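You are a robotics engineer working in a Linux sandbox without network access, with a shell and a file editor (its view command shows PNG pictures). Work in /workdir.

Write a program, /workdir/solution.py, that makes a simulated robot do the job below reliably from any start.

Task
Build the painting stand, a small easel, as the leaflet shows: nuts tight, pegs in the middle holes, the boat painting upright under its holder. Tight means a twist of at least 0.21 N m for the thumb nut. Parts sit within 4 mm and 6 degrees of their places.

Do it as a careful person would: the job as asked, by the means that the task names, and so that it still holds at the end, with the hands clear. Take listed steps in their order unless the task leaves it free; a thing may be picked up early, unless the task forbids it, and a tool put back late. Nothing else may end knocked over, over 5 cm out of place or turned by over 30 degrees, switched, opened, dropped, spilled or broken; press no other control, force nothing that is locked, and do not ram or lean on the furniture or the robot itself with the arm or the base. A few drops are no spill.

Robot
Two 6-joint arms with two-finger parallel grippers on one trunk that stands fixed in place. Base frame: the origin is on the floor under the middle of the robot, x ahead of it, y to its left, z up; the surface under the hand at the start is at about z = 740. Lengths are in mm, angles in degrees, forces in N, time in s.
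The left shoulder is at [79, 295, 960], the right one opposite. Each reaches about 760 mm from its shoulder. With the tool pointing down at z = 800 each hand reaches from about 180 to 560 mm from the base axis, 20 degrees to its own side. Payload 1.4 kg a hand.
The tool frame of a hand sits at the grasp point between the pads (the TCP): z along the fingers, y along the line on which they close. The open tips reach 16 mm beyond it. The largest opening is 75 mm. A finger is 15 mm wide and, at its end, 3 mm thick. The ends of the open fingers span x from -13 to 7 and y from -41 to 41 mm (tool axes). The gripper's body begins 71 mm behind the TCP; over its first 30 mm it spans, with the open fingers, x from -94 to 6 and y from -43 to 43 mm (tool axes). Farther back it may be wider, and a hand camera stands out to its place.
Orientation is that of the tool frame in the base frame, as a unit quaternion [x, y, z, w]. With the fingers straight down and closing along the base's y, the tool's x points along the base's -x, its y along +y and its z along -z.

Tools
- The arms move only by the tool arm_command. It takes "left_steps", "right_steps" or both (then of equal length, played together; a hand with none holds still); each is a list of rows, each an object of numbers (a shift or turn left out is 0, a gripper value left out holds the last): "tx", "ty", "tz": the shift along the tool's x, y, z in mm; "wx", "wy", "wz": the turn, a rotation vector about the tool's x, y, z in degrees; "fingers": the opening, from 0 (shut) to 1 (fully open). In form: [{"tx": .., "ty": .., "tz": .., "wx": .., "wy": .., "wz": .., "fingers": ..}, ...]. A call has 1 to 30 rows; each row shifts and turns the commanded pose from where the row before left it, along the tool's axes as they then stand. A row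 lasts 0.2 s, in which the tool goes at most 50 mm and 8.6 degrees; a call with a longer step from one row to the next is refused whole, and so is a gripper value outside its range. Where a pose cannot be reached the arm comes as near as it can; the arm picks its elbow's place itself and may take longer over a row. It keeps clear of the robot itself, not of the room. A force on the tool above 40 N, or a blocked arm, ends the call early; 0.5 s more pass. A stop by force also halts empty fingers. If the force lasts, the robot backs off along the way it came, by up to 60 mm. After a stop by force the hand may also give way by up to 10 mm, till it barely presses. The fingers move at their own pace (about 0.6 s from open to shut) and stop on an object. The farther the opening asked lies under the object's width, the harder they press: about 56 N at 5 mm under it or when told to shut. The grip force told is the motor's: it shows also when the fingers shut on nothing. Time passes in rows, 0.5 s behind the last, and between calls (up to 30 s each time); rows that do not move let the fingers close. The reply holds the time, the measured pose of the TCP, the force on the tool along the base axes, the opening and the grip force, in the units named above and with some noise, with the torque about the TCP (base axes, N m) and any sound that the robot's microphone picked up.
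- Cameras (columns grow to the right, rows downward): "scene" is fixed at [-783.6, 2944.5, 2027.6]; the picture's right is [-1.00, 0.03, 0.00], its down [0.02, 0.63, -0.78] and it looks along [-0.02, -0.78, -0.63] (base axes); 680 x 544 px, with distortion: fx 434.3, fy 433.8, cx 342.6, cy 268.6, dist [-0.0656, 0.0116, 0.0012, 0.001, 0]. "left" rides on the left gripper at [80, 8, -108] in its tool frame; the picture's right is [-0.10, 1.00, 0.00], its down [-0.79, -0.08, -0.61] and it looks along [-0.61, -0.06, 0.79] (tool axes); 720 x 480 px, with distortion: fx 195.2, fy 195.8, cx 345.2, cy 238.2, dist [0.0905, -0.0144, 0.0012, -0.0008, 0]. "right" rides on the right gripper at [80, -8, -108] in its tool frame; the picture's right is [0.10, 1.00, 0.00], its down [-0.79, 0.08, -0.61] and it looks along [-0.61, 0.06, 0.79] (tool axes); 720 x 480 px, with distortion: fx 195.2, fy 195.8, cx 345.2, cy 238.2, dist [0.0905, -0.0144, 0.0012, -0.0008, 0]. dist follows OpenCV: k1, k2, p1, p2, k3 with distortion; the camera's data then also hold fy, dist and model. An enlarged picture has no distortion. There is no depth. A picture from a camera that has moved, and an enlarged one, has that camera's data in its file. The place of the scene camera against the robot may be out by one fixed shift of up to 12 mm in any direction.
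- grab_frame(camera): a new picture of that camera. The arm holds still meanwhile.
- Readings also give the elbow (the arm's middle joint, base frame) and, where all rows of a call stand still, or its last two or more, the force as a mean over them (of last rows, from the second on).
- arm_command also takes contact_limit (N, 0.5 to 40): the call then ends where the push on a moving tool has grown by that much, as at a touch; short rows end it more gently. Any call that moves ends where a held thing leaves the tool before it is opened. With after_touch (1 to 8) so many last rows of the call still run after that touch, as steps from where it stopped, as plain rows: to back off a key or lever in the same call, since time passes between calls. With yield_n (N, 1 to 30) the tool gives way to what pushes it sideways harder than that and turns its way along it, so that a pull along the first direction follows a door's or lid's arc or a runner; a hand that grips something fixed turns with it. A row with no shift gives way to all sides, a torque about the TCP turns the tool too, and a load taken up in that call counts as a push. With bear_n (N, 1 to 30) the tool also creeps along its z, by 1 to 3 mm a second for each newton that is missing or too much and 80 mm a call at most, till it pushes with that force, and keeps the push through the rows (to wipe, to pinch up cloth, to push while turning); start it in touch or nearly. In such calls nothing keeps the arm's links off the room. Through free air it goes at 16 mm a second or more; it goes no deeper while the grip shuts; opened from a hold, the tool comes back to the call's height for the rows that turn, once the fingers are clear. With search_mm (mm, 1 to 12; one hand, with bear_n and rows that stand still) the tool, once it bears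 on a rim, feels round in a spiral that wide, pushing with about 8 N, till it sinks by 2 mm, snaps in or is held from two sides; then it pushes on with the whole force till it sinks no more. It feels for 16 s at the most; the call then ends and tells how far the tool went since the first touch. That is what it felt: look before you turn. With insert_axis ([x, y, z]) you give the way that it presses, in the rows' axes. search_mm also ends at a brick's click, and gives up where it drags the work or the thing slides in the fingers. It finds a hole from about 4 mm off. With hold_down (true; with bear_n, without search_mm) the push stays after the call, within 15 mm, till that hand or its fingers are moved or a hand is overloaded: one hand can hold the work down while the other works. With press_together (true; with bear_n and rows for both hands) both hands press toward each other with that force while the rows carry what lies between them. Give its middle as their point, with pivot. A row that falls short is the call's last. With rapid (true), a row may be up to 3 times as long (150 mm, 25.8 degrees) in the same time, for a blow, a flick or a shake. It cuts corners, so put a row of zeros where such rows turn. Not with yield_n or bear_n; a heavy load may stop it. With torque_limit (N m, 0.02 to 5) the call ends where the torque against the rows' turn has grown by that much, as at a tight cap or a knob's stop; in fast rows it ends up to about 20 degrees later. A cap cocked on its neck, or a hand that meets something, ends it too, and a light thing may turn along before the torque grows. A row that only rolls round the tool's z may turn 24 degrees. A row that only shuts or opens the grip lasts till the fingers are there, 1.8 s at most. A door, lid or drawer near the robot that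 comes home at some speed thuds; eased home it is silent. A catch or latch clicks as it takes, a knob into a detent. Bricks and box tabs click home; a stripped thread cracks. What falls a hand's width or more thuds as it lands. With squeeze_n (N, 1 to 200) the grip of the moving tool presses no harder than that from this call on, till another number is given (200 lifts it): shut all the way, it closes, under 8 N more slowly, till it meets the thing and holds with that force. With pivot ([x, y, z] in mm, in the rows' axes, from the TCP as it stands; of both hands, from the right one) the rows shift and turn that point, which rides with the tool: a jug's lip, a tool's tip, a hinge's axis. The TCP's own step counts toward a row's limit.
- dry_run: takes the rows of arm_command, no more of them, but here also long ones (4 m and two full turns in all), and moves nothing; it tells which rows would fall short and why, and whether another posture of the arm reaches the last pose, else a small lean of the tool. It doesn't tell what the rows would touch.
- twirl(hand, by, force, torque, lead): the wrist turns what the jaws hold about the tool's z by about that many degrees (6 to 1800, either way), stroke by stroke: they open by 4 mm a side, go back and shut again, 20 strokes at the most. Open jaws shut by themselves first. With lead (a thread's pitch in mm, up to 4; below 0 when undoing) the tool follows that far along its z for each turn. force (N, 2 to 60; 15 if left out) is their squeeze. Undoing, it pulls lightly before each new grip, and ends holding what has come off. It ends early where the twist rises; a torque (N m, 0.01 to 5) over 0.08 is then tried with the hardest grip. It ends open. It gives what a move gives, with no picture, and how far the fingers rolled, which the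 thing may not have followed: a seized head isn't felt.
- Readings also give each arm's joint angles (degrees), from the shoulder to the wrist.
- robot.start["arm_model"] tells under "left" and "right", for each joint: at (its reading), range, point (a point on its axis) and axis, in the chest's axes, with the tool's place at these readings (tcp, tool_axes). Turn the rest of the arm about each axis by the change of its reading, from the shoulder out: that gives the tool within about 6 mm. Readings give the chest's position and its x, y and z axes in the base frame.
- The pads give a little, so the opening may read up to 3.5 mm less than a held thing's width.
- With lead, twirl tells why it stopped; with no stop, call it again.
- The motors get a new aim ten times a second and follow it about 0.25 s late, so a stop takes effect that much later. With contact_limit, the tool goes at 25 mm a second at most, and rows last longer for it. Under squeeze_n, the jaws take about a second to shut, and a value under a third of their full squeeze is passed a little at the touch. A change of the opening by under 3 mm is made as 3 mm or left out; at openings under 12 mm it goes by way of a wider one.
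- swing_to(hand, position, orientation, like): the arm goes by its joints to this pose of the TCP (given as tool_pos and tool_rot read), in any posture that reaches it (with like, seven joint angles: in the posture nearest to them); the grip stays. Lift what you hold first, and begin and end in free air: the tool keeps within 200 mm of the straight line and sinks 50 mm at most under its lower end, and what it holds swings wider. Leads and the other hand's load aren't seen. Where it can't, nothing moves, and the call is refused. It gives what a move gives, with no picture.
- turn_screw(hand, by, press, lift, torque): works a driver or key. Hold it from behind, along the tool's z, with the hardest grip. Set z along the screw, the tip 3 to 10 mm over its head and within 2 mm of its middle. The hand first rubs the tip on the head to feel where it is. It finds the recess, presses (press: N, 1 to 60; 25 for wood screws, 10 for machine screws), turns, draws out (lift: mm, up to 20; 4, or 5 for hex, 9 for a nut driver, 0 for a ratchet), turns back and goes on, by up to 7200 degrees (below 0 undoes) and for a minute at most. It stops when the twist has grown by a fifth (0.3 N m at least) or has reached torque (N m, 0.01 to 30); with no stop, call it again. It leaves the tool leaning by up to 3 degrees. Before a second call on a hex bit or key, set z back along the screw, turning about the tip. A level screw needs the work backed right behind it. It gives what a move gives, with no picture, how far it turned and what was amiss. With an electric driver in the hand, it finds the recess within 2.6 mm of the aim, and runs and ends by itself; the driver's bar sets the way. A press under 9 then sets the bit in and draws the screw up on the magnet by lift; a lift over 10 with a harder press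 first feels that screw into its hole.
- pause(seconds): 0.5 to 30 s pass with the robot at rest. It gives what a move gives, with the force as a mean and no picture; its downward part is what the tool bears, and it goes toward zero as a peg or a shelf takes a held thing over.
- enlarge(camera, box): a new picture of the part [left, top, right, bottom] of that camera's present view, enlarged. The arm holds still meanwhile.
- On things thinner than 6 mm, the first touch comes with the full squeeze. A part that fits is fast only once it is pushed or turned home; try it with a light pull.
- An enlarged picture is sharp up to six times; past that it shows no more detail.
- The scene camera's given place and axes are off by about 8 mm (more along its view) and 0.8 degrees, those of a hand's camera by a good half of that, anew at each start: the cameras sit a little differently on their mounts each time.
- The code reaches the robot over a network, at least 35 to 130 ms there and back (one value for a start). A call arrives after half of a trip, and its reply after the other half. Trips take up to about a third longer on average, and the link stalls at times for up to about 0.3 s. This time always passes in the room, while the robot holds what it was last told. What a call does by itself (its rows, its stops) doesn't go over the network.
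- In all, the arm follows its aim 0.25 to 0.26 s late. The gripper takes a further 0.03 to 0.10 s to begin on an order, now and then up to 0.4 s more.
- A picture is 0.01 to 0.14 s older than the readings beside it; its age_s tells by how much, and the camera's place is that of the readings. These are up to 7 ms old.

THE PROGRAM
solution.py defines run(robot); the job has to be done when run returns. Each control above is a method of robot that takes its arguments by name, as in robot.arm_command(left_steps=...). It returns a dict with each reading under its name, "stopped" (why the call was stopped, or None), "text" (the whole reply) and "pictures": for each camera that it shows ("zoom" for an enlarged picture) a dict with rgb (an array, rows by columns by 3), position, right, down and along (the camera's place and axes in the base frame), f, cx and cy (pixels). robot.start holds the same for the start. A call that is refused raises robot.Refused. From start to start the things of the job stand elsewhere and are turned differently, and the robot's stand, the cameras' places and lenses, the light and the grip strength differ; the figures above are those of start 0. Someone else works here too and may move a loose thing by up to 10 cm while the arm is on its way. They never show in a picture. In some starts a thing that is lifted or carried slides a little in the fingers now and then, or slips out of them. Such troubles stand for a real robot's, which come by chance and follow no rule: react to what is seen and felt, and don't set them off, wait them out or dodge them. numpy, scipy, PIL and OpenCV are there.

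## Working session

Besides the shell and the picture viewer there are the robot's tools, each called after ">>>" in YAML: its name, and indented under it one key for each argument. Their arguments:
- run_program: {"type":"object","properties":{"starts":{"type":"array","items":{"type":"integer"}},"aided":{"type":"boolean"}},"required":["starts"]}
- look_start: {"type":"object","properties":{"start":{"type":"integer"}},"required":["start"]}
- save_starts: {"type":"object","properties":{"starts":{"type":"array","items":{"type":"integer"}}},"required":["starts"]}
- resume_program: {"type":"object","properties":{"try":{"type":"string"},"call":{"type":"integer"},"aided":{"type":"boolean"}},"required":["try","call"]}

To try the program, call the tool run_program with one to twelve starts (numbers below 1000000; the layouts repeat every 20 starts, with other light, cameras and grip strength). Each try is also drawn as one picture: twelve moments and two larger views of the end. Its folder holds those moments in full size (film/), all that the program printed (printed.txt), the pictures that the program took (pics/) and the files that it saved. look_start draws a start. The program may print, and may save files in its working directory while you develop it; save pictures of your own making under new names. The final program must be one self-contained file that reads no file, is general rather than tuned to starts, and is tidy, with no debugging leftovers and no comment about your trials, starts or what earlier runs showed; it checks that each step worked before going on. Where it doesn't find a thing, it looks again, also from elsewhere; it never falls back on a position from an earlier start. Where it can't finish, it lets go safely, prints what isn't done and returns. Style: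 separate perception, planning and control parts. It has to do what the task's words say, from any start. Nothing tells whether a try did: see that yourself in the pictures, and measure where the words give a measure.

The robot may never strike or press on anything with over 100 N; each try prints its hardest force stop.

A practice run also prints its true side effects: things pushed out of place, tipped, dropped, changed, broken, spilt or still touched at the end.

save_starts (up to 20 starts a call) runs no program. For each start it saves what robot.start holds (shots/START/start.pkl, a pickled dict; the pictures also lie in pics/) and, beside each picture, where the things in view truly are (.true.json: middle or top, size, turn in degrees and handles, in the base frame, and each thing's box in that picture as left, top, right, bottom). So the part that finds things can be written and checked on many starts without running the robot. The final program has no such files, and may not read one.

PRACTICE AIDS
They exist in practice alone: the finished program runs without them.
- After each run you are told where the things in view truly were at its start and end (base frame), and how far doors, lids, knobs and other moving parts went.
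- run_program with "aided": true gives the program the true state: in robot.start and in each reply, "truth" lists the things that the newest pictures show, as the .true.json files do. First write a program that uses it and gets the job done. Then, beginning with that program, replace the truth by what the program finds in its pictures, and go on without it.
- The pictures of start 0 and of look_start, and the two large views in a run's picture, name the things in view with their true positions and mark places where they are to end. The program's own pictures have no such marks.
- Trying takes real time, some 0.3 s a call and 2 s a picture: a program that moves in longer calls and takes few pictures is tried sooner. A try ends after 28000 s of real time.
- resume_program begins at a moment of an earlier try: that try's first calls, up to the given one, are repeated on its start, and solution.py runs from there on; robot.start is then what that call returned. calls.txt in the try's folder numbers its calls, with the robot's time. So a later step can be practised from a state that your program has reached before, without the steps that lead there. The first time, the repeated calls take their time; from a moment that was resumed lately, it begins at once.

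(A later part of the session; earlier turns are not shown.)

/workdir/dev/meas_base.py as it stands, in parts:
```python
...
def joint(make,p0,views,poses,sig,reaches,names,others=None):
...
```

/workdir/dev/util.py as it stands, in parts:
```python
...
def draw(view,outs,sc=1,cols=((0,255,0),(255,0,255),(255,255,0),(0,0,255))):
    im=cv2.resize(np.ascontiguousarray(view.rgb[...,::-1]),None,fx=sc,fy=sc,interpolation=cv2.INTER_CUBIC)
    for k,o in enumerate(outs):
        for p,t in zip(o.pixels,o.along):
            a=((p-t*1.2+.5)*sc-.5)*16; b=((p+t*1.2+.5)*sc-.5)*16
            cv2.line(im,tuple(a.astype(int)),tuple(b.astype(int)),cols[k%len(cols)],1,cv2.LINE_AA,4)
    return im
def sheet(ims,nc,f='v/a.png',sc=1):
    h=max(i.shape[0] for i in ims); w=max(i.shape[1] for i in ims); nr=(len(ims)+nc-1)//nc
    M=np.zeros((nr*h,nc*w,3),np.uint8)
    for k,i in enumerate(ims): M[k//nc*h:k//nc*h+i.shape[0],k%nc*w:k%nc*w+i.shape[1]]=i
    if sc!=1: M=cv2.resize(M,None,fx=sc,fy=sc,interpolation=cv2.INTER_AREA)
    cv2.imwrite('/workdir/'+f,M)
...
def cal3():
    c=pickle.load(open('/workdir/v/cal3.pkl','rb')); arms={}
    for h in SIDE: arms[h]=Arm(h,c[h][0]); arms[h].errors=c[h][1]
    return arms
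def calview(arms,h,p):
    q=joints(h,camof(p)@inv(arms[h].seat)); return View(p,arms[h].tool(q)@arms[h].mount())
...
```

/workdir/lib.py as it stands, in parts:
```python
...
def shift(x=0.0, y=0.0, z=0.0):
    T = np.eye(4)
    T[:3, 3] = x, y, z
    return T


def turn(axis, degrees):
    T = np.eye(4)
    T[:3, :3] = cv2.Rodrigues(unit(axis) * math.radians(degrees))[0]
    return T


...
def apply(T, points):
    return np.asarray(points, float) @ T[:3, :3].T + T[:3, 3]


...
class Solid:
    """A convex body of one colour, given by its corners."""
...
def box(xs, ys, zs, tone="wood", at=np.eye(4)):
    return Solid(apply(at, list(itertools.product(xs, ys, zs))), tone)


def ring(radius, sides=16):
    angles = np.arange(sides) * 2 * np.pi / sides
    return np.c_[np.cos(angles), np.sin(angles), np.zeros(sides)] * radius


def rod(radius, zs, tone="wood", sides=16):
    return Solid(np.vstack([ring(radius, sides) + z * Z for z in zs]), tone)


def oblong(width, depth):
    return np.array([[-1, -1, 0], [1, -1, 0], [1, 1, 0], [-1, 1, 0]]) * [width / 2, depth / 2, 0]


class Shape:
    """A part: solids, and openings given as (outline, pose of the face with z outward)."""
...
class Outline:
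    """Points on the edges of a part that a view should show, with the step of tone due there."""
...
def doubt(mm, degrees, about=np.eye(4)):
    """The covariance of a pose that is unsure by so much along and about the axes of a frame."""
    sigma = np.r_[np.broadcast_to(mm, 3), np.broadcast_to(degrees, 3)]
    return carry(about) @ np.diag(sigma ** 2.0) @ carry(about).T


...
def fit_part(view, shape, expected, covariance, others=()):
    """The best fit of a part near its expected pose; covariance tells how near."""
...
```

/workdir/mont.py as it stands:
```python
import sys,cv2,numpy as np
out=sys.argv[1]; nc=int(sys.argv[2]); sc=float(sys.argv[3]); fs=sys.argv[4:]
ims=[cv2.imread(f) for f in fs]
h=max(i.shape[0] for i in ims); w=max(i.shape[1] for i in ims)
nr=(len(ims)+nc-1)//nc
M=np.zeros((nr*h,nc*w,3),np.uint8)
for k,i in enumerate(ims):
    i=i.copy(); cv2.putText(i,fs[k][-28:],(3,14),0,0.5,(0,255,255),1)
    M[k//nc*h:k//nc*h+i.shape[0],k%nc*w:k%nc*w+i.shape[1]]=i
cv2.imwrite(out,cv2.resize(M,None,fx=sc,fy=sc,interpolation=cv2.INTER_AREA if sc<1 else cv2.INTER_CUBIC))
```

```bash
cd /workdir && cat dev/util.py dev/meas_base.py dev/cal3.py dev/t2.py
```

```text
import sys,json,glob,pickle,time
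sys.path.insert(0,'/workdir')
from lib import *
np.set_printoptions(precision=2,suppress=True,linewidth=170)
def loadview(f):
    f=f[:-4] if f.endswith('.png') else f
    p=json.load(open(f+'.json')); p['rgb']=cv2.imread(f+'.png')[...,::-1]
    return View(p,frame(p['right'],p['along'],p['position']))
def draw(view,outs,sc=1,cols=((0,255,0),(255,0,255),(255,255,0),(0,0,255))):
    im=cv2.resize(np.ascontiguousarray(view.rgb[...,::-1]),None,fx=sc,fy=sc,interpolation=cv2.INTER_CUBIC)
    for k,o in enumerate(outs):
        for p,t in zip(o.pixels,o.along):
            a=((p-t*1.2+.5)*sc-.5)*16; b=((p+t*1.2+.5)*sc-.5)*16
            cv2.line(im,tuple(a.astype(int)),tuple(b.astype(int)),cols[k%len(cols)],1,cv2.LINE_AA,4)
    return im
def sheet(ims,nc,f='v/a.png',sc=1):
    h=max(i.shape[0] for i in ims); w=max(i.shape[1] for i in ims); nr=(len(ims)+nc-1)//nc
    M=np.zeros((nr*h,nc*w,3),np.uint8)
    for k,i in enumerate(ims): M[k//nc*h:k//nc*h+i.shape[0],k%nc*w:k%nc*w+i.shape[1]]=i
    if sc!=1: M=cv2.resize(M,None,fx=sc,fy=sc,interpolation=cv2.INTER_AREA)
    cv2.imwrite('/workdir/'+f,M)
def rd(r,h):
    T=shift(*r[h+'_tool_pos']); T[:3,:3]=Rotation.from_quat(r[h+'_tool_rot']).as_matrix(); return T
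def camof(p): return frame(p['right'],p['along'],p['position'])
def cal3():
    c=pickle.load(open('/workdir/v/cal3.pkl','rb')); arms={}
    for h in SIDE: arms[h]=Arm(h,c[h][0]); arms[h].errors=c[h][1]
    return arms
def calview(arms,h,p):
    q=joints(h,camof(p)@inv(arms[h].seat)); return View(p,arms[h].tool(q)@arms[h].mount())
def rectify(v,F,xs,ys,res,grid=10):
    gx,gy=np.meshgrid(np.arange(xs[0],xs[1],1/res),np.arange(ys[0],ys[1],1/res))
    uv=v.project(apply(F,np.dstack([gx,gy,0*gx]))).astype(np.float32)
    im=cv2.remap(np.ascontiguousarray(v.rgb[...,::-1]),uv[...,0],uv[...,1],cv2.INTER_CUBIC)
    im=(255*(im/255.)**.7).astype(np.uint8); o=im.copy()
    for x in range(int(np.ceil(xs[0]/grid))*grid,int(xs[1]),grid):
        u=int((x-xs[0])*res); cv2.line(o,(u,0),(u,9999),(0,255,0) if x else (0,0,255),1); cv2.putText(im,str(x),(u+1,10),0,.35,(255,0,0),1);cv2.putText(o,str(x),(u+1,10),0,.35,(255,0,0),1)
    for y in range(int(np.ceil(ys[0]/grid))*grid,int(ys[1]),grid):
        u=int((y-ys[0])*res); cv2.line(o,(0,u),(9999,u),(0,255,0) if y else (0,0,255),1); cv2.putText(im,str(y),(1,u-1),0,.35,(255,0,0),1);cv2.putText(o,str(y),(1,u-1),0,.35,(255,0,0),1)
    return cv2.addWeighted(im,.7,o,.3,0)
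from util import *
def base_shape(p):
    rw,rh,rx,by,lean,bt,bh,sz,lh,ly0,ly1,f0,f1,fz0,fz1,k0,k1,kz0,kz1,sx,sw,sd,mw,md,bl,so=p
    F=shift(0,by,sz)@turn(X,-lean)
    s=[box((a*rx-rw/2,a*rx+rw/2),(-110,110),(0,rh)) for a in (-1,1)]
    s+=[box((-rx+rw/2,rx-rw/2),(f0,f1),(fz0,fz1),'dark'),box((-rx+rw/2,rx-rw/2),(k0,k1),(kz0,kz1))]
    s+=[box((-bl,bl),(ly0,ly1),(0,lh)),box((-bl,bl),(-bt/2,bt/2),(-bh,0),at=F)]
    return Shape(s,[(oblong(sw,sd),F@shift(a*sx,so)) for a in(-1,1)]+[(oblong(mw,md),F@shift(0,so))])
names='rw,rh,rx,by,lean,bt,bh,sz,lh,ly0,ly1,f0,f1,fz0,fz1,k0,k1,kz0,kz1,sx,sw,sd,mw,md,bl,so'.split(',')
p0=np.array([28,20,104,-15,12,38,45,65,22,-42,-4,-100,-72,2,16,65,95,2,16,100,26,20,32,14,125,0],float)
k=1/.95
def c(l,ox,oy): return np.array([((x-ox)*k,(y-oy)*k) for x,y in l])
F=shift(0,-15,65)@turn(X,-12)
def top(x,y): return apply(F,[x,y,0])
data=[('runs/005_start1/pics/026_zoom',c([(832,1218),(1222,1146),(1223,1198),(862,1256),(744,1037),(783,1026)],684,916),[top(-125,19),top(125,19),top(125,-19),top(-125,-19),(-118,110,20),(-90,110,20)]),
('runs/005_start1/pics/006_zoom',c([(130,206),(557,276),(543,300),(132,246),(604,102),(638,108),(152,282)],0,0),[top(125,-19),top(-125,-19),top(-125,19),top(125,19),(-90,-110,20),(-118,-110,20),(118,110,20)]),
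('runs/004_start3/pics/007_zoom',c([(765,243),(1305,178),(1275,226),(800,280),(874,308),(1192,274)],680,0)*2052/2039,[top(125,-19),top(-125,-19),top(-125,19),top(125,19),(118,110,20),(-118,110,20)]),
('runs/004_start3/pics/004_zoom',c([(241,406),(312,403),(124,325),(428,363),(627,33),(588,97)],0,0)*2052/2039,[top(125,-19),top(125,19),(118,-110,20),(118,110,20),(-118,110,20),(-90,110,20)]),
]
def pnp(v,obj,pix,B):
    r=least_squares(lambda s:(v.project(apply(B@from_step(s),obj))-pix).ravel(),np.zeros(6)); print(r.x,np.abs(r.fun).max())
    return B@from_step(r.x)
def joint(make,p0,views,poses,sig,reaches,names,others=None):
    p=p0.copy(); n=len(p)
    for reach in reaches:
        sh=make(p); rows=[];meas=[]
        dsh=[make(p+0.02*e).edges for e in np.eye(n)]
        for k,(v,P) in enumerate(zip(views,poses)):
            o=Outline(v,sh,P,others[k] if others else (),spacing=5)
            off,w=o.peaks(reach)
            a,b=sh.edges[o.edge,0],sh.edges[o.edge,1]; t=np.linalg.norm(o.local-a,axis=1)/np.linalg.norm(b-a,axis=1)
            J=np.zeros((len(t),n+6*len(views)))
            for i in range(n):
                E=dsh[i]; 
                mid=(E[:,0]+E[:,1])/2; m0=(a+b)/2
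                d=np.linalg.norm(mid[None]-m0[:,None],axis=2)+np.linalg.norm(E[None,:,2]+E[None,:,3]-(sh.edges[o.edge,2]+sh.edges[o.edge,3])[:,None],axis=2)
                j=d.argmin(1); aa,bb=E[j,0],E[j,1]; sw=np.linalg.norm(aa-a,axis=1)>np.linalg.norm(bb-a,axis=1)
                tt=np.where(sw,1-t,t)
                J[:,i]=((v.project(apply(P,aa+(bb-aa)*tt[:,None]))-o.pixels)*o.normal).sum(1)/0.02
            for i,e in enumerate(np.eye(6)):
                J[:,n+6*k+i]=((v.project(apply(P@from_step(e*.02),o.local))-o.pixels)*o.normal).sum(1)/.02
            rows.append(J); meas.append((off,w))
        J=np.vstack(rows); off=np.vstack([m[0] for m in meas]); w=np.vstack([m[1] for m in meas])
        K=np.diag(np.r_[1/sig**2*np.ones(n),np.ones(6*len(views))*1e-3]); x=np.zeros(J.shape[1]); s0=np.r_[p-p0,np.zeros(6*len(views))]
        for width in np.geomspace(reach/2,max(.8,reach/6),8):
            bel=w*np.exp(-.5*((off-(J@x)[:,None])/width)**2); sup=bel.max(1).mean(); bel/=bel.sum(1,keepdims=True)+.15; bel/=width**2*4
            H=J.T*bel.sum(1)@J+K
            x=np.linalg.solve(H,J.T@(bel*off).sum(1)-K@s0)
        p=p+x[:n]; poses=[P@from_step(x[n+6*k:n+6*k+6]) for k,P in enumerate(poses)]
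    sd=np.sqrt(np.diag(np.linalg.inv(H)))[:n]
    print(round(sup,2),', '.join(f'{a}={b:.1f}({s:.1f})' for a,b,s in zip(names,p,sd)))
    return p,poses
if __name__=='__main__':
    views=[loadview(d[0]) for d in data]
    Bs=[shift(445,-19,740)@turn(Z,176)]*2+[shift(413,52,740)@turn(Z,-91)]*2
    poses=[pnp(v,np.array(d[2],float),d[1],B) for v,d,B in zip(views,data,Bs)]
    sig=np.ones(len(p0))*4; sig[names.index('bl')]=.05
    p,poses=joint(base_shape,p0,views,poses,sig,[16,12,10,8,6,5,4,3],names)
    sheet([draw(v,[Outline(v,base_shape(p),P)],1.35) for v,P in zip(views,poses)],2)
from util import *
src=open('dev/meas_base2.py').read(); exec('def shape2'+src.split('def shape2')[1].split('names=')[0])
sh=shape2([30,16.7,100,-9.3,7.9,40.4,51.5,62.4,-102.9,-75.2,3,13.8,70.2,100.5,2.1,13.4,100,24,17.8,30,11.8,125,-.5,110,0])
d0=pickle.load(open('shots/3/start.pkl','rb'))
arms={h:Arm(h,inv(rd(d0,h))@camof(d0['pictures'][h])) for h in SIDE}; est=Estimator(arms.values())
log=pickle.load(open('runs/006_start3/log.pkl','rb'))
B=shift(413,52,742)@turn(Z,-91); P=Place(B,doubt((.4,.4,3),(.05,.05,.3)))
def mk(h,p):
    q=joints(h,camof(p)@inv(arms[h].seat)); return q,View(p,arms[h].tool(q)@arms[h].mount())
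for h,r in log:
    q,v=mk(h,r['pictures']['zoom'])
    f=fit_part(v,sh,P.pose,4*(P.covariance+est.camera_doubt(arms[h],q,P.pose))+doubt(1,.3))
    if __name__=='__main__': print(h,round(f.found,2),to_step(inv(P.pose)@f.pose))
    est.sightings.append(Sighting(arms[h],q,v,f,P)); t=time.time(); est.update(3)
print(time.time()-t,to_step(inv(B)@P.pose))
for a in arms.values(): print(a.errors); print(np.sqrt(np.diag(est.covariance))[est.span(a)])
pickle.dump({h:(a.seat,a.errors) for h,a in arms.items()},open('v/cal3.pkl','wb'))
import time,pickle
def rd(r,h):
    T=shift(*r[h+'_tool_pos']); T[:3,:3]=Rotation.from_quat(r[h+'_tool_rot']).as_matrix(); return T
def run(robot):
    np.set_printoptions(precision=2,suppress=True,linewidth=170)
    st={'r':robot.start}; cmd={h:rd(robot.start,h) for h in SIDE}; log=[]
    def go(h,T,pad=1,**kw):
        q0,q1=joints(h,cmd[h]),joints(h,T)
        if leeway(q1)<1: print('unreach',h,T[:3,3],q1); return False
        n=1
        while True:
            P=[links(h,q0+(q1-q0)*k/n)[-1] for k in range(n+1)]
            if all(gap(a,b)[0]<45 and gap(a,b)[1]<8 for a,b in zip(P,P[1:])): break
            n+=1
        rows=[dict(zip(['tx','ty','tz','wx','wy','wz'],map(float,to_step(inv(a)@b)))) for a,b in zip(P,P[1:])]+[{'tx':0,**kw}]*pad
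        while rows:
            st['r']=robot.arm_command(**{h+'_steps':rows[:30]}); rows=rows[30:]
            if st['r']['stopped']: print(st['r']['stopped'])
        cmd[h]=T
        if gap(T,rd(st['r'],h))[0]>6: print('short',h,T[:3,3],gap(T,rd(st['r'],h)),st['r']['text'][-300:])
        return True
    def snap(h,tag,P=None,size=100,bx=None):
        if bx is None:
            p=robot.start['pictures'][h]; M=inv(rd(robot.start,h))@frame(p['right'],p['along'],p['position'])
            v=View(p,rd(st['r'],h)@M); u,w=v.project(np.array(P,float)); s=min(330,195*size/2/np.linalg.norm(v.pose[:3,3]-P))
            bx=(max(0,u-s),max(0,w-s*2/3),min(720,u+s),min(480,w+s*2/3))
        r=robot.enlarge(camera=h,box=[float(x) for x in bx]); log.append((h,tag,dict(st['r']),r['pictures']['zoom']))
    def shoot(h,tag,P,yaw,pitch,dist,size,el=17):
        R=tool_pose((0,0,0),yaw,pitch)
        eye=np.array(P)-dist*apply(R,[-math.sin(math.radians(el)),0,math.cos(math.radians(el))])
        T=shift(*(eye-apply(R,[80,8*SIDE[h],-108])))@R
        if go(h,T): snap(h,tag,P,size)
    go('right',tool_pose((250,-450,1000),-20,10))
    for h in SIDE:
        for f in (1,.5,0):
            go(h,cmd[h],4,fingers=f); snap(h,'fingers',bx=(180,160,540,400))
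        go(h,cmd[h],4,fingers=1)
    go('right',tool_pose((250,-450,1080),-20,40))
    go('right',tool_pose((330,-170,1030),80,55))
    for yaw in (0,-90,45):
        go('left',tool_pose((350,90,930),yaw,0)); snap('right','grip',apply(cmd['left'],[0,0,-90]),460); snap('right','tip',apply(cmd['left'],[0,0,-10]),170)
    go('left',tool_pose((300,330,960),0,0))
    go('right',tool_pose((300,-300,1000),0,10))
    shoot('right','peg',(426,-176,758),-30,10,240,190)
    shoot('right','peg',(426,-176,758),55,45,230,190)
    shoot('right','peg',(426,-176,758),0,35,240,190)
    shoot('right','nut',(486,-305,747),0,45,200,110)
    shoot('right','paint',(564,-225,820),30,30,340,400)
    go('right',tool_pose((300,-300,950),0,10))
    shoot('right','holder',(328,-379,751),-60,35,190,150)
    shoot('right','holder',(328,-379,751),-20,40,190,150)
    go('right',tool_pose((300,-400,950),0,10))
    shoot('right','holder',(328,-379,751),50,40,190,150)
    shoot('left','ledge',(556,336,755),0,10,280,330)
    shoot('left','ledge',(556,260,755),50,45,230,160)
    shoot('left','ledge',(556,420,755),-30,45,230,160)
    shoot('left','rail',(464,332,750),0,10,260,320)
    shoot('left','rail',(464,332,750),40,30,260,320)
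    shoot('left','up',(392,344,750),-40,25,260,300)
    shoot('left','up',(392,344,750),40,25,260,300)
    shoot('left','up',(392,344,750),0,0,260,300)
    shoot('left','mast',(242,322,750),60,-5,300,420)
    shoot('left','mast',(242,322,750),0,-20,300,420)
    pickle.dump(log,open('log.pkl','wb'))
```

View /workdir/start0/pics/000_scene.png

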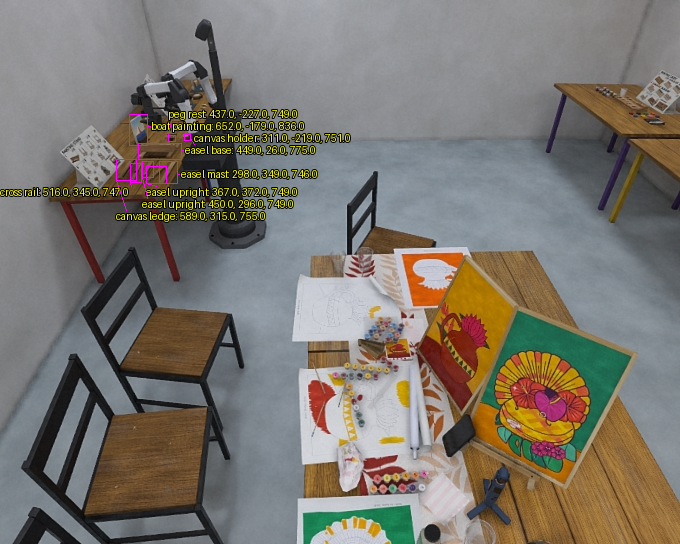

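```bash
cd /workdir && ls runs/*/pics | head -150; python3 - <<'E'
import json
d=json.load(open('shots/3/pics/000_scene.true.json'))
print(json.dumps(d)[:3500])
E
```

```text
runs/002_start1/pics:
000_left.json
000_left.png
000_right.json
000_right.png
000_scene.json
000_scene.png
002_left.json
002_left.png
003_zoom.json
003_zoom.png
005_left.json
005_left.png

runs/003_start1/pics:
000_left.json
000_left.png
000_right.json
000_right.png
000_scene.json
000_scene.png
002_left.json
002_left.png
003_zoom.json
003_zoom.png
004_zoom.json
004_zoom.png
005_zoom.json
005_zoom.png
006_zoom.json
006_zoom.png
007_zoom.json
007_zoom.png
008_zoom.json
008_zoom.png
009_zoom.json
009_zoom.png
010_zoom.json
010_zoom.png
011_zoom.json
011_zoom.png
012_zoom.json
012_zoom.png

runs/004_start3/pics:
000_left.json
000_left.png
000_right.json
000_right.png
000_scene.json
000_scene.png
003_left.json
003_left.png
004_zoom.json
004_zoom.png
006_left.json
006_left.png
007_zoom.json
007_zoom.png
009_left.json
009_left.png
010_zoom.json
010_zoom.png
013_left.json
013_left.png
014_zoom.json
014_zoom.png
018_left.json
018_left.png
019_zoom.json
019_zoom.png
024_right.json
024_right.png
025_zoom.json
025_zoom.png
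028_right.json
028_right.png
029_zoom.json
029_zoom.png
031_right.json
031_right.png
032_zoom.json
032_zoom.png
034_right.json
034_right.png
035_zoom.json
035_zoom.png
037_right.json
037_right.png
038_zoom.json
038_zoom.png
041_right.json
041_right.png
042_zoom.json
042_zoom.png

runs/005_start1/pics:
000_left.json
000_left.png
000_right.json
000_right.png
000_scene.json
000_scene.png
005_left.json
005_left.png
006_zoom.json
006_zoom.png
008_left.json
008_left.png
009_zoom.json
009_zoom.png
010_zoom.json
010_zoom.png
011_zoom.json
011_zoom.png
014_left.json
014_left.png
015_zoom.json
015_zoom.png
017_left.json
017_left.png
018_zoom.json
018_zoom.png
021_right.json
021_right.png
022_zoom.json
022_zoom.png
025_right.json
025_right.png
026_zoom.json
026_zoom.png
029_right.json
029_right.png

runs/006_start3/pics:
000_left.json
000_left.png
000_right.json
000_right.png
000_scene.json
000_scene.png
045_left.json
045_left.png
046_zoom.json
046_zoom.png
049_left.json
049_left.png
050_zoom.json
050_zoom.png
052_left.json
{"time_s": 0.0, "things": [{"name": "easel base", "centre": [413.0, 52.0, 775.0], "size": [250.0, 220.0, 69.0], "yaw": -91.0, "tilt": 0, "foot_top_z": [740.0, 809.0], "box": [408, 280, 456, 326]}, {"name": "easel upright", "centre": [325.0, 309.0, 749.0], "size": [24.0, 18.0, 211.0], "yaw": -5.0, "tilt": 90, "foot_top_z": [740.0, 758.0], "box": [392, 261, 408, 288]}, {"name": "ledge peg", "centre": [446.0, -153.0, 758.0], "size": [20.0, 20.0, 75.0], "yaw": -121.0, "tilt": 90, "foot_top_z": [747.0, 769.0], "box": [457, 330, 474, 336]}, {"name": "easel upright", "centre": [392.0, 344.0, 749.0], "size": [24.0, 18.0, 211.0], "yaw": -5.0, "tilt": 90, "foot_top_z": [740.0, 758.0], "box": [400, 255, 416, 281]}, {"name": "ledge peg", "centre": [414.0, -205.0, 758.0], "size":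 [20.0, 20.0, 75.0], "yaw": -121.0, "tilt": 90, "foot_top_z": [747.0, 769.0], "box": [457, 340, 474, 347]}, {"name": "easel mast", "centre": [242.0, 322.0, 746.0], "size": [30.0, 12.0, 310.0], "yaw": -5.0, "tilt": 90, "foot_top_z": [740.0, 752.0], "box": [376, 259, 397, 298]}, {"name": "cross rail", "centre": [464.0, 332.0, 747.0], "size": [236.0, 24.0, 14.0], "yaw": -100.0, "tilt": 0, "foot_top_z": [740.0, 754.0], "box": [414, 255, 429, 281]}, {"name": "canvas ledge", "centre": [556.0, 336.0, 755.0], "size": [250.0, 44.0, 30.0], "yaw": -88.0, "tilt": 0, "foot_top_z": [740.0, 770.0], "box": [421, 250, 449, 278]}, {"name": "canvas holder", "centre": [328.0, -379.0, 751.0], "size": [56.0, 52.0, 23.0], "yaw": -25.0, "tilt": 0, "foot_top_z": [740.0, 763.0], "box": [462, 377, 479, 392]}, {"name": "boat painting", "centre": [564.0, -225.0, 836.0], "size": [130.0, 16.0, 180.0], "yaw": -88.0, "tilt": 0, "foot_top_z": [746.0, 926.0], "box": [485, 324, 506, 337]}, {"name": "thumb nut", "centre": [277.0, -128.0, 747.0], "size": [28.0, 28.0, 14.0], "yaw": 91.0, "tilt": 0, "foot_top_z": [740.0, 754.0]}, {"name": "thumb nut", "centre": [486.0, -305.0, 747.0], "size": [28.0, 28.0, 14.0], "yaw": 173.0, "tilt": 0, "foot_top_z": [740.0, 754.0]}, {"name": "peg rest", "centre": [426.0, -176.0, 749.0], "size": [100.0, 36.0, 18.0], "yaw": -121.0, "tilt": 0, "foot_top_z": [740.0, 758.0], "box": [460, 330, 469, 351]}, {"name": "slotted rest", "centre": [564.0, -225.0, 755.0], "size": [100.0, 80.0, 30.0], "yaw": -88.0, "tilt": 0, "foot_top_z": [740.0, 770.0], "box": [481, 330, 493, 339]}]}
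```

```bash
cd /workdir && python3 mont.py v/a.png 3 0.9 runs/003_start1/pics/00[3-9]_zoom.png runs/003_start1/pics/01[0-2]_zoom.png
```

```text
(no output)
```

View /workdir/v/a.png

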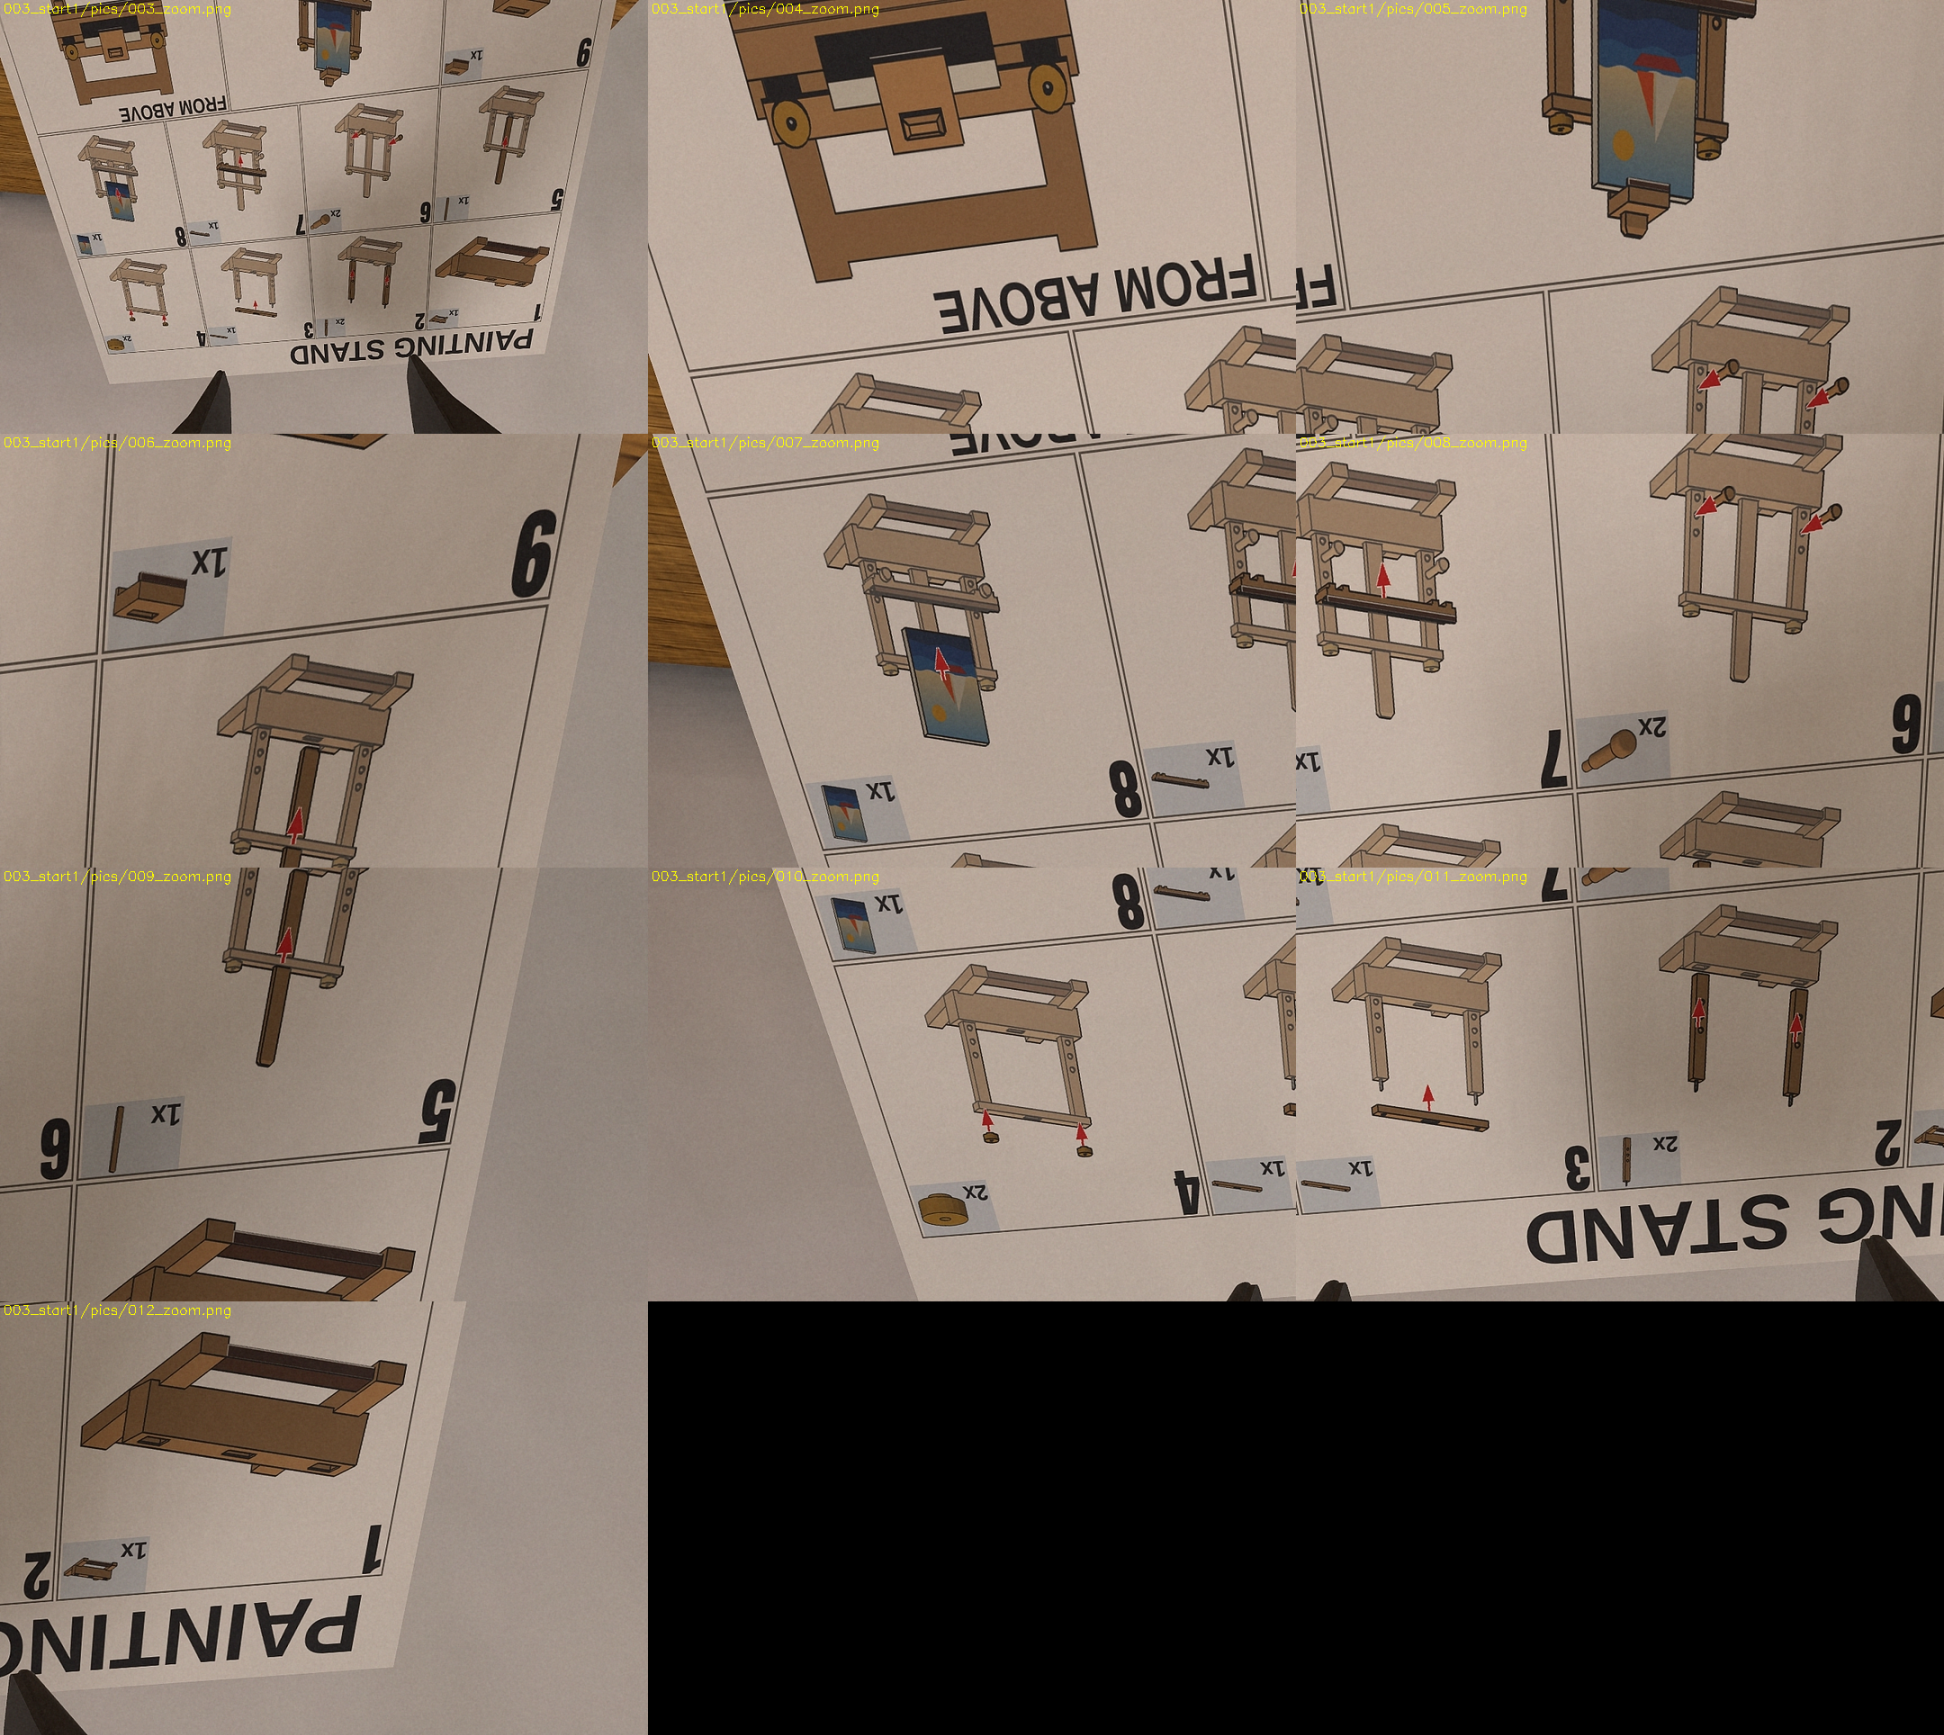

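```bash
cd /workdir && cat > dev/m1.py <<'E'
from util import *
arms=cal3(); log=pickle.load(open('runs/007_start3/log.pkl','rb'))
ims=[]
for i in range(20,30):
    h,tag,r,p=log[i]
    im=np.ascontiguousarray(p['rgb'][...,::-1]); im=(255*(im/255.)**.7).astype(np.uint8); cv2.putText(im,str(i),(5,20),0,.7,(0,255,0),2); ims.append(im)
sheet(ims,3,sc=.9)
E
python3 dev/m1.py
```

```text
(no output)
```

View /workdir/v/a.png

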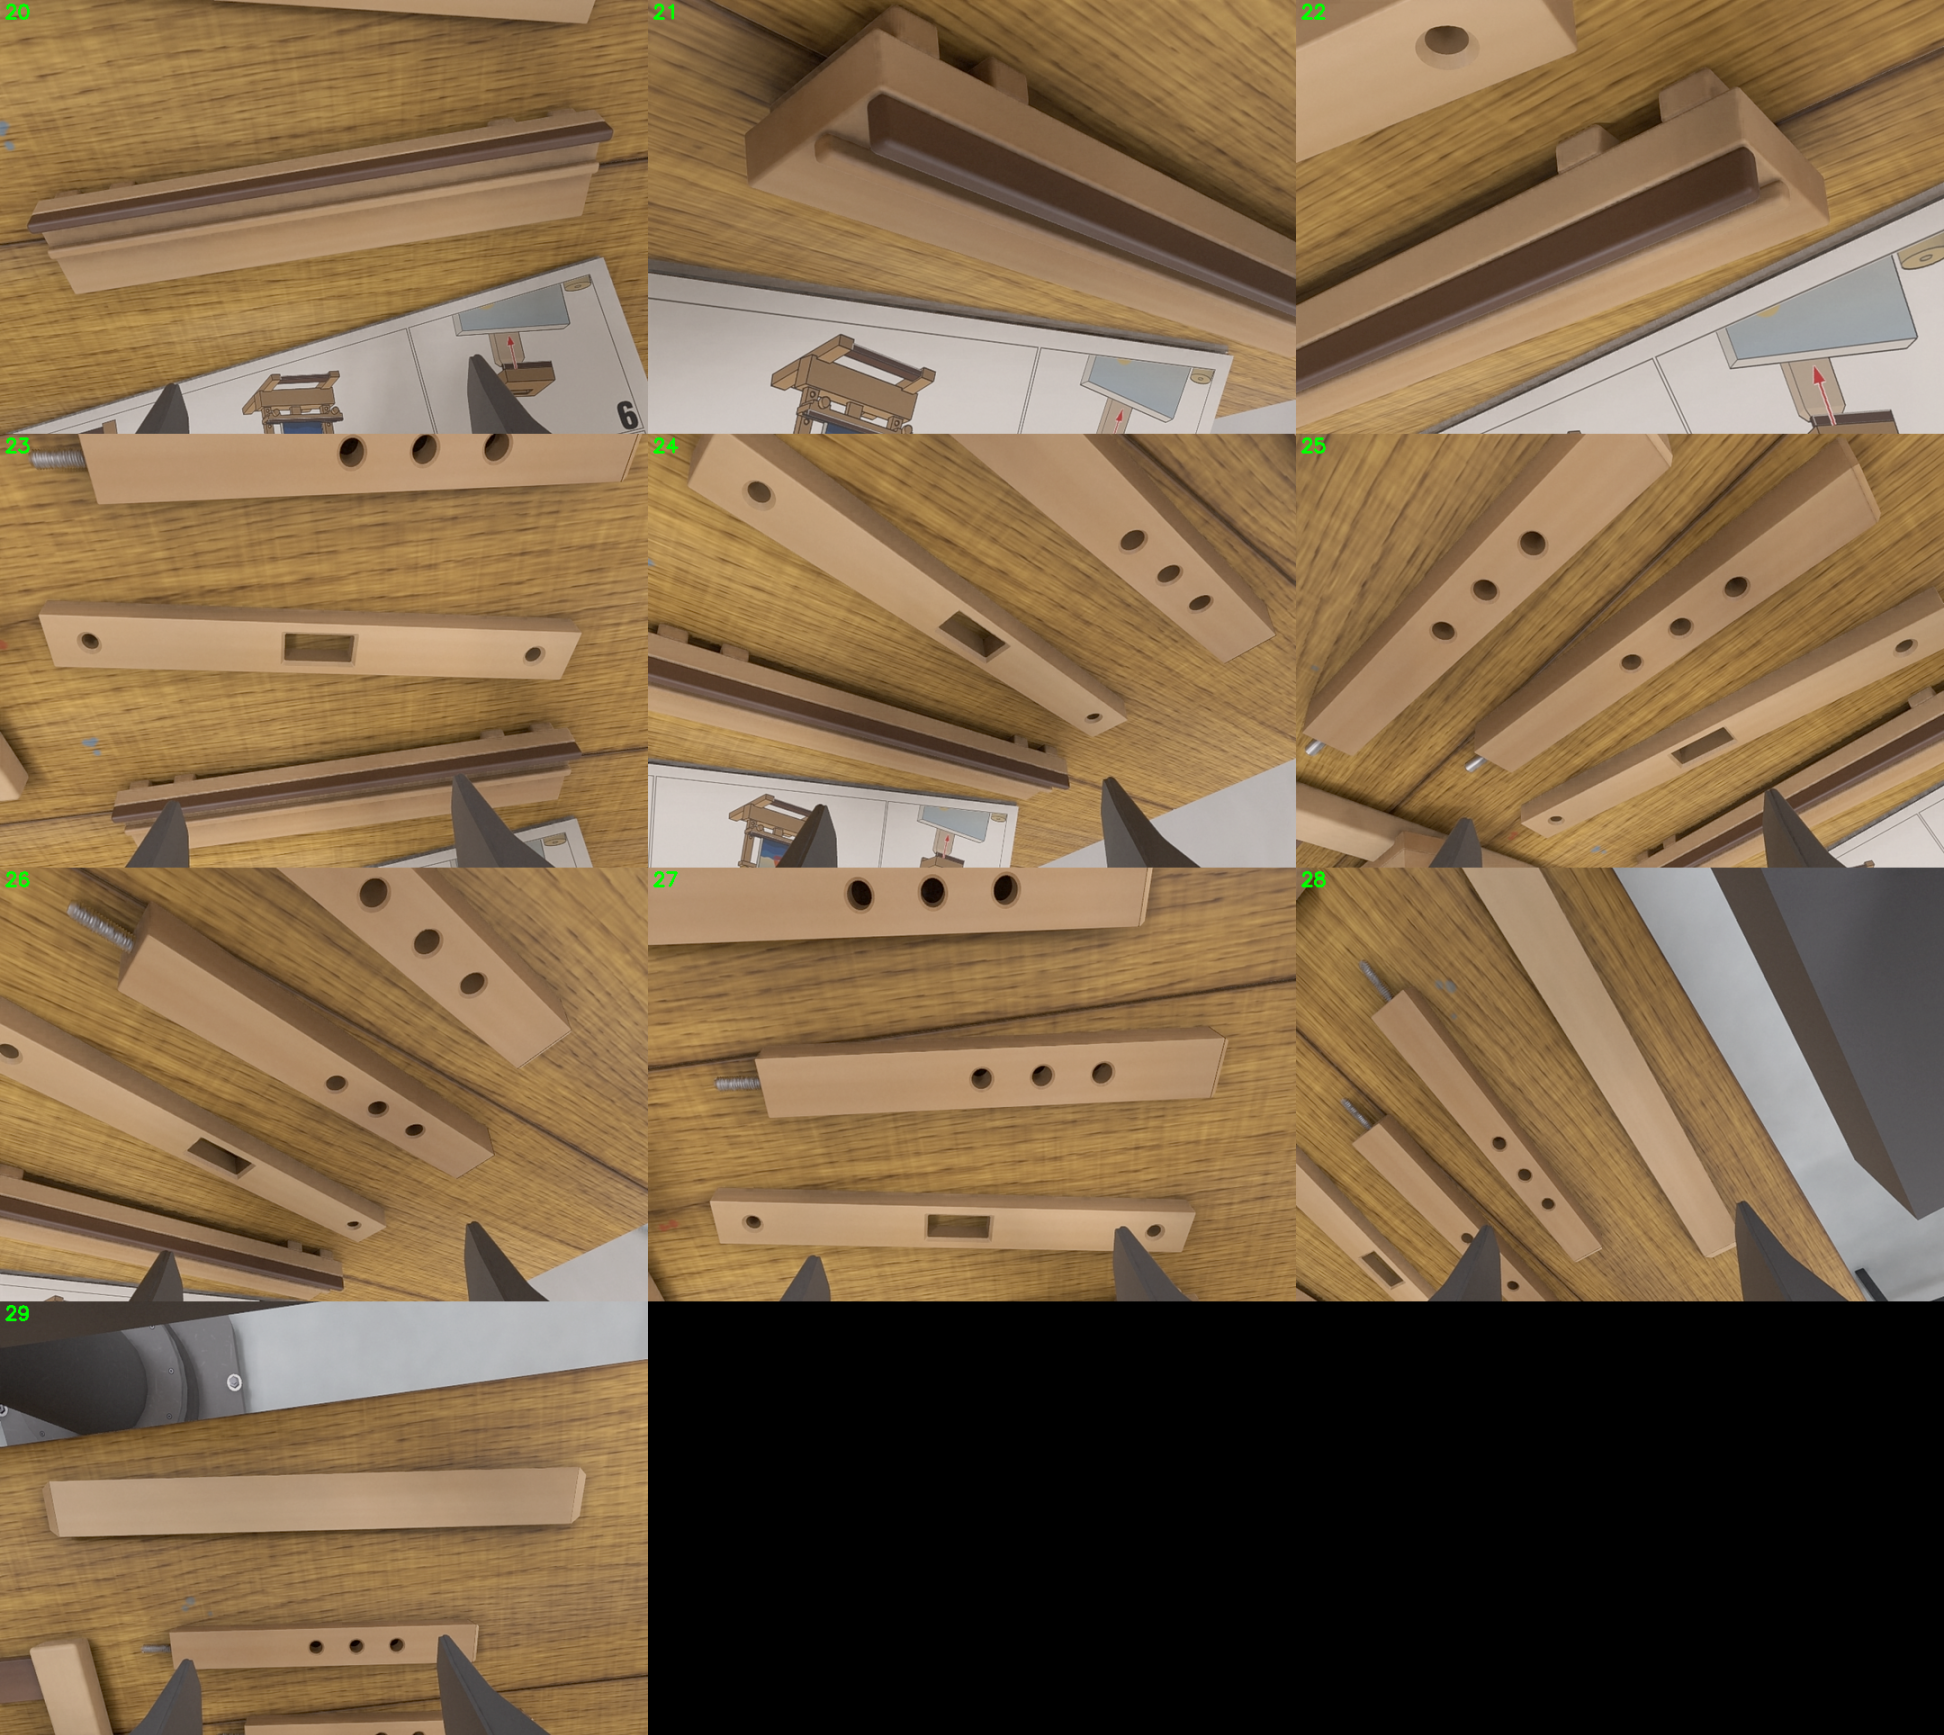

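```bash
cd /workdir && cat > dev/m2.py <<'E'
from meas_base import *
arms=cal3(); log=pickle.load(open('runs/007_start3/log.pkl','rb'))
V={i:calview(arms,log[i][0],log[i][3]) for i in range(12,30)}
def bar(w,d,z0,z1,c0,c1,k0,k1):
    lv=[(z0,k0),(z0+c0,0)] if c0 else [(z0,0)]
    lv+=[(z1-c1,0),(z1,k1)] if c1 else [(z1,0)]
    return Solid(np.vstack([oblong(w-2*k,d-2*k)+z*Z for z,k in lv]))
FRONT=turn(X,90)
def up(p):
    w,d,L,c,k,z1,z2,z3,r,sl,sr=p
    return Shape([bar(w,d,0,L,c,0,k,0),rod(sr,(L,L+sl),'steel',8)],[(ring(r,12),shift(0,-d/2,z)@FRONT) for z in (z1,z2,z3)])
def lying(x,y,z,yaw,half): return shift(x,y,z)@turn(Z,yaw+180)@turn(X,-90)@shift(z=-half)
U=lying(392,344,749,-5,105.5); U2=lying(325,309,749,-5,105.5)
p0=np.array([24,18,190,3,2,50,75,100,4.4,21,3.]); names='w,d,L,c,k,z1,z2,z3,r,sl,sr'.split(',')
views=[V[i] for i in (25,26,27,28,28,29,25)]; poses=[U,U,U,U,U2,U2,U2]
poses=[fit_part(v,up(p0),P,doubt(3,.7,shift(z=100))).pose for v,P in zip(views,poses)]
sig=np.array([.05,.3,4,2,1,4,4,4,1,4,.3])
p,poses=joint(up,p0,views,poses,sig,[10,8,6,5,4,3],names)
for P in poses: print(apply(P,[0,0,105.5]))
ims=[draw(v,[Outline(v,up(p),P)]) for v,P in zip(views,poses)][:3]
def rail(p):
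    L,w,h,hx,r,sw,sd=p
    return Shape([box((-L/2,L/2),(-w/2,w/2),(0,h))],[(ring(r,12),shift(a*hx,0,h)) for a in(-1,1)]+[(oblong(sw,sd),shift(z=h))])
p0=np.array([236,24,14,100,3.5,30.5,12.5]); R=shift(464,332,740)@turn(Z,-10+90)
views=[V[i] for i in (23,24,25,26,27)]
poses=[fit_part(v,rail(p0),R,doubt(3,.7)).pose for v in views]
p,poses=joint(rail,p0,views,poses,np.array([.05,.3,.3,2,1,2,2]),[8,6,5,4,3],'L,w,h,hx,r,sw,sd'.split(','))
ims+=[draw(v,[Outline(v,rail(p),P)]) for v,P in zip(views,poses)][:2]
def mast(p):
    w,d,L,c,k=p
    return Shape([bar(w,d,0,L,c,c,k,k)])
p0=np.array([30,12,310,4,2.]); M=lying(242,322,746,-5,155)
views=[V[28],V[29]]
poses=[fit_part(v,mast(p0),M,doubt(3,.7,shift(z=150))).pose for v in views]
p,poses=joint(mast,p0,views,poses,np.array([.3,.3,.1,2,2]),[8,6,5,4,3],'w,d,L,c,k'.split(','))
ims+=[draw(v,[Outline(v,mast(p),P)]) for v,P in zip(views,poses)][1:]
def ledge(p):
    z0,z1,l0,l1,lz,r0,r1,rz,a0,a1,b0,b1,f0,f1=p
    return Shape([box((-125,125),(-22,22),(z0,z1)),box((-125,125),(l0,l1),(z1,lz),'dark'),box((-125,125),(r0,r1),(z1,rz))]+[box((s*u,s*w),(f0,f1),(0,z0)) for s in(-1,1) for u,w in((a0,a1),(b0,b1))])
p0=np.array([8,20,-22,-17,30,-5,-1,24.5,83,94,107,118,-22,14.]); M=shift(556,336,740)@turn(Z,-88)
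views=[V[i] for i in (20,21,22,23,24)]
poses=[fit_part(v,ledge(p0),M,doubt(3,.7)).pose for v in views]
p,poses=joint(ledge,p0,views,poses,np.ones(14)*1.5,[10,8,6,5,4,3],'z0,z1,l0,l1,lz,r0,r1,rz,a0,a1,b0,b1,f0,f1'.split(','))
for P in poses: print(P[:3,3])
ims+=[draw(v,[Outline(v,ledge(p),P)]) for v,P in zip(views,poses)][:3]
sheet(ims,3,sc=.9)
E
python3 dev/m2.py
```

```text
0.69 w=24.0(0.0), d=17.7(0.2), L=189.6(0.6), c=0.2(0.1), k=2.1(1.0), z1=50.0(0.3), z2=75.0(0.3), z3=99.9(0.4), r=4.0(0.1), sl=20.9(0.2), sr=2.3(0.1)
[393.22 345.71 748.92]
[393.95 344.22 748.61]
[391.96 345.4  748.98]
[392.36 344.98 748.22]
[325.16 309.22 748.89]
[323.08 308.95 749.81]
[326.19 309.93 748.96]
0.78 L=236.0(0.0), w=23.9(0.1), h=13.6(0.1), hx=99.6(0.1), r=3.2(0.1), sw=30.4(0.2), sd=13.8(0.2)
0.89 w=30.0(0.1), d=12.0(0.3), L=310.0(0.1), c=6.2(0.8), k=3.7(0.7)
0.68 z0=7.7(0.1), z1=19.9(0.1), l0=-22.0(0.1), l1=-17.0(0.1), lz=28.3(0.1), r0=-5.8(0.1), r1=-0.9(0.4), rz=23.5(0.1), a0=81.7(0.2), a1=93.0(0.1), b0=107.9(0.1), b1=119.2(0.1), f0=-20.6(0.1), f1=14.7(0.5)
[557.18 334.39 739.24]
[557.3  333.61 739.81]
[556.82 336.64 740.71]
[557.44 335.31 739.73]
[557.49 335.09 740.25]
```

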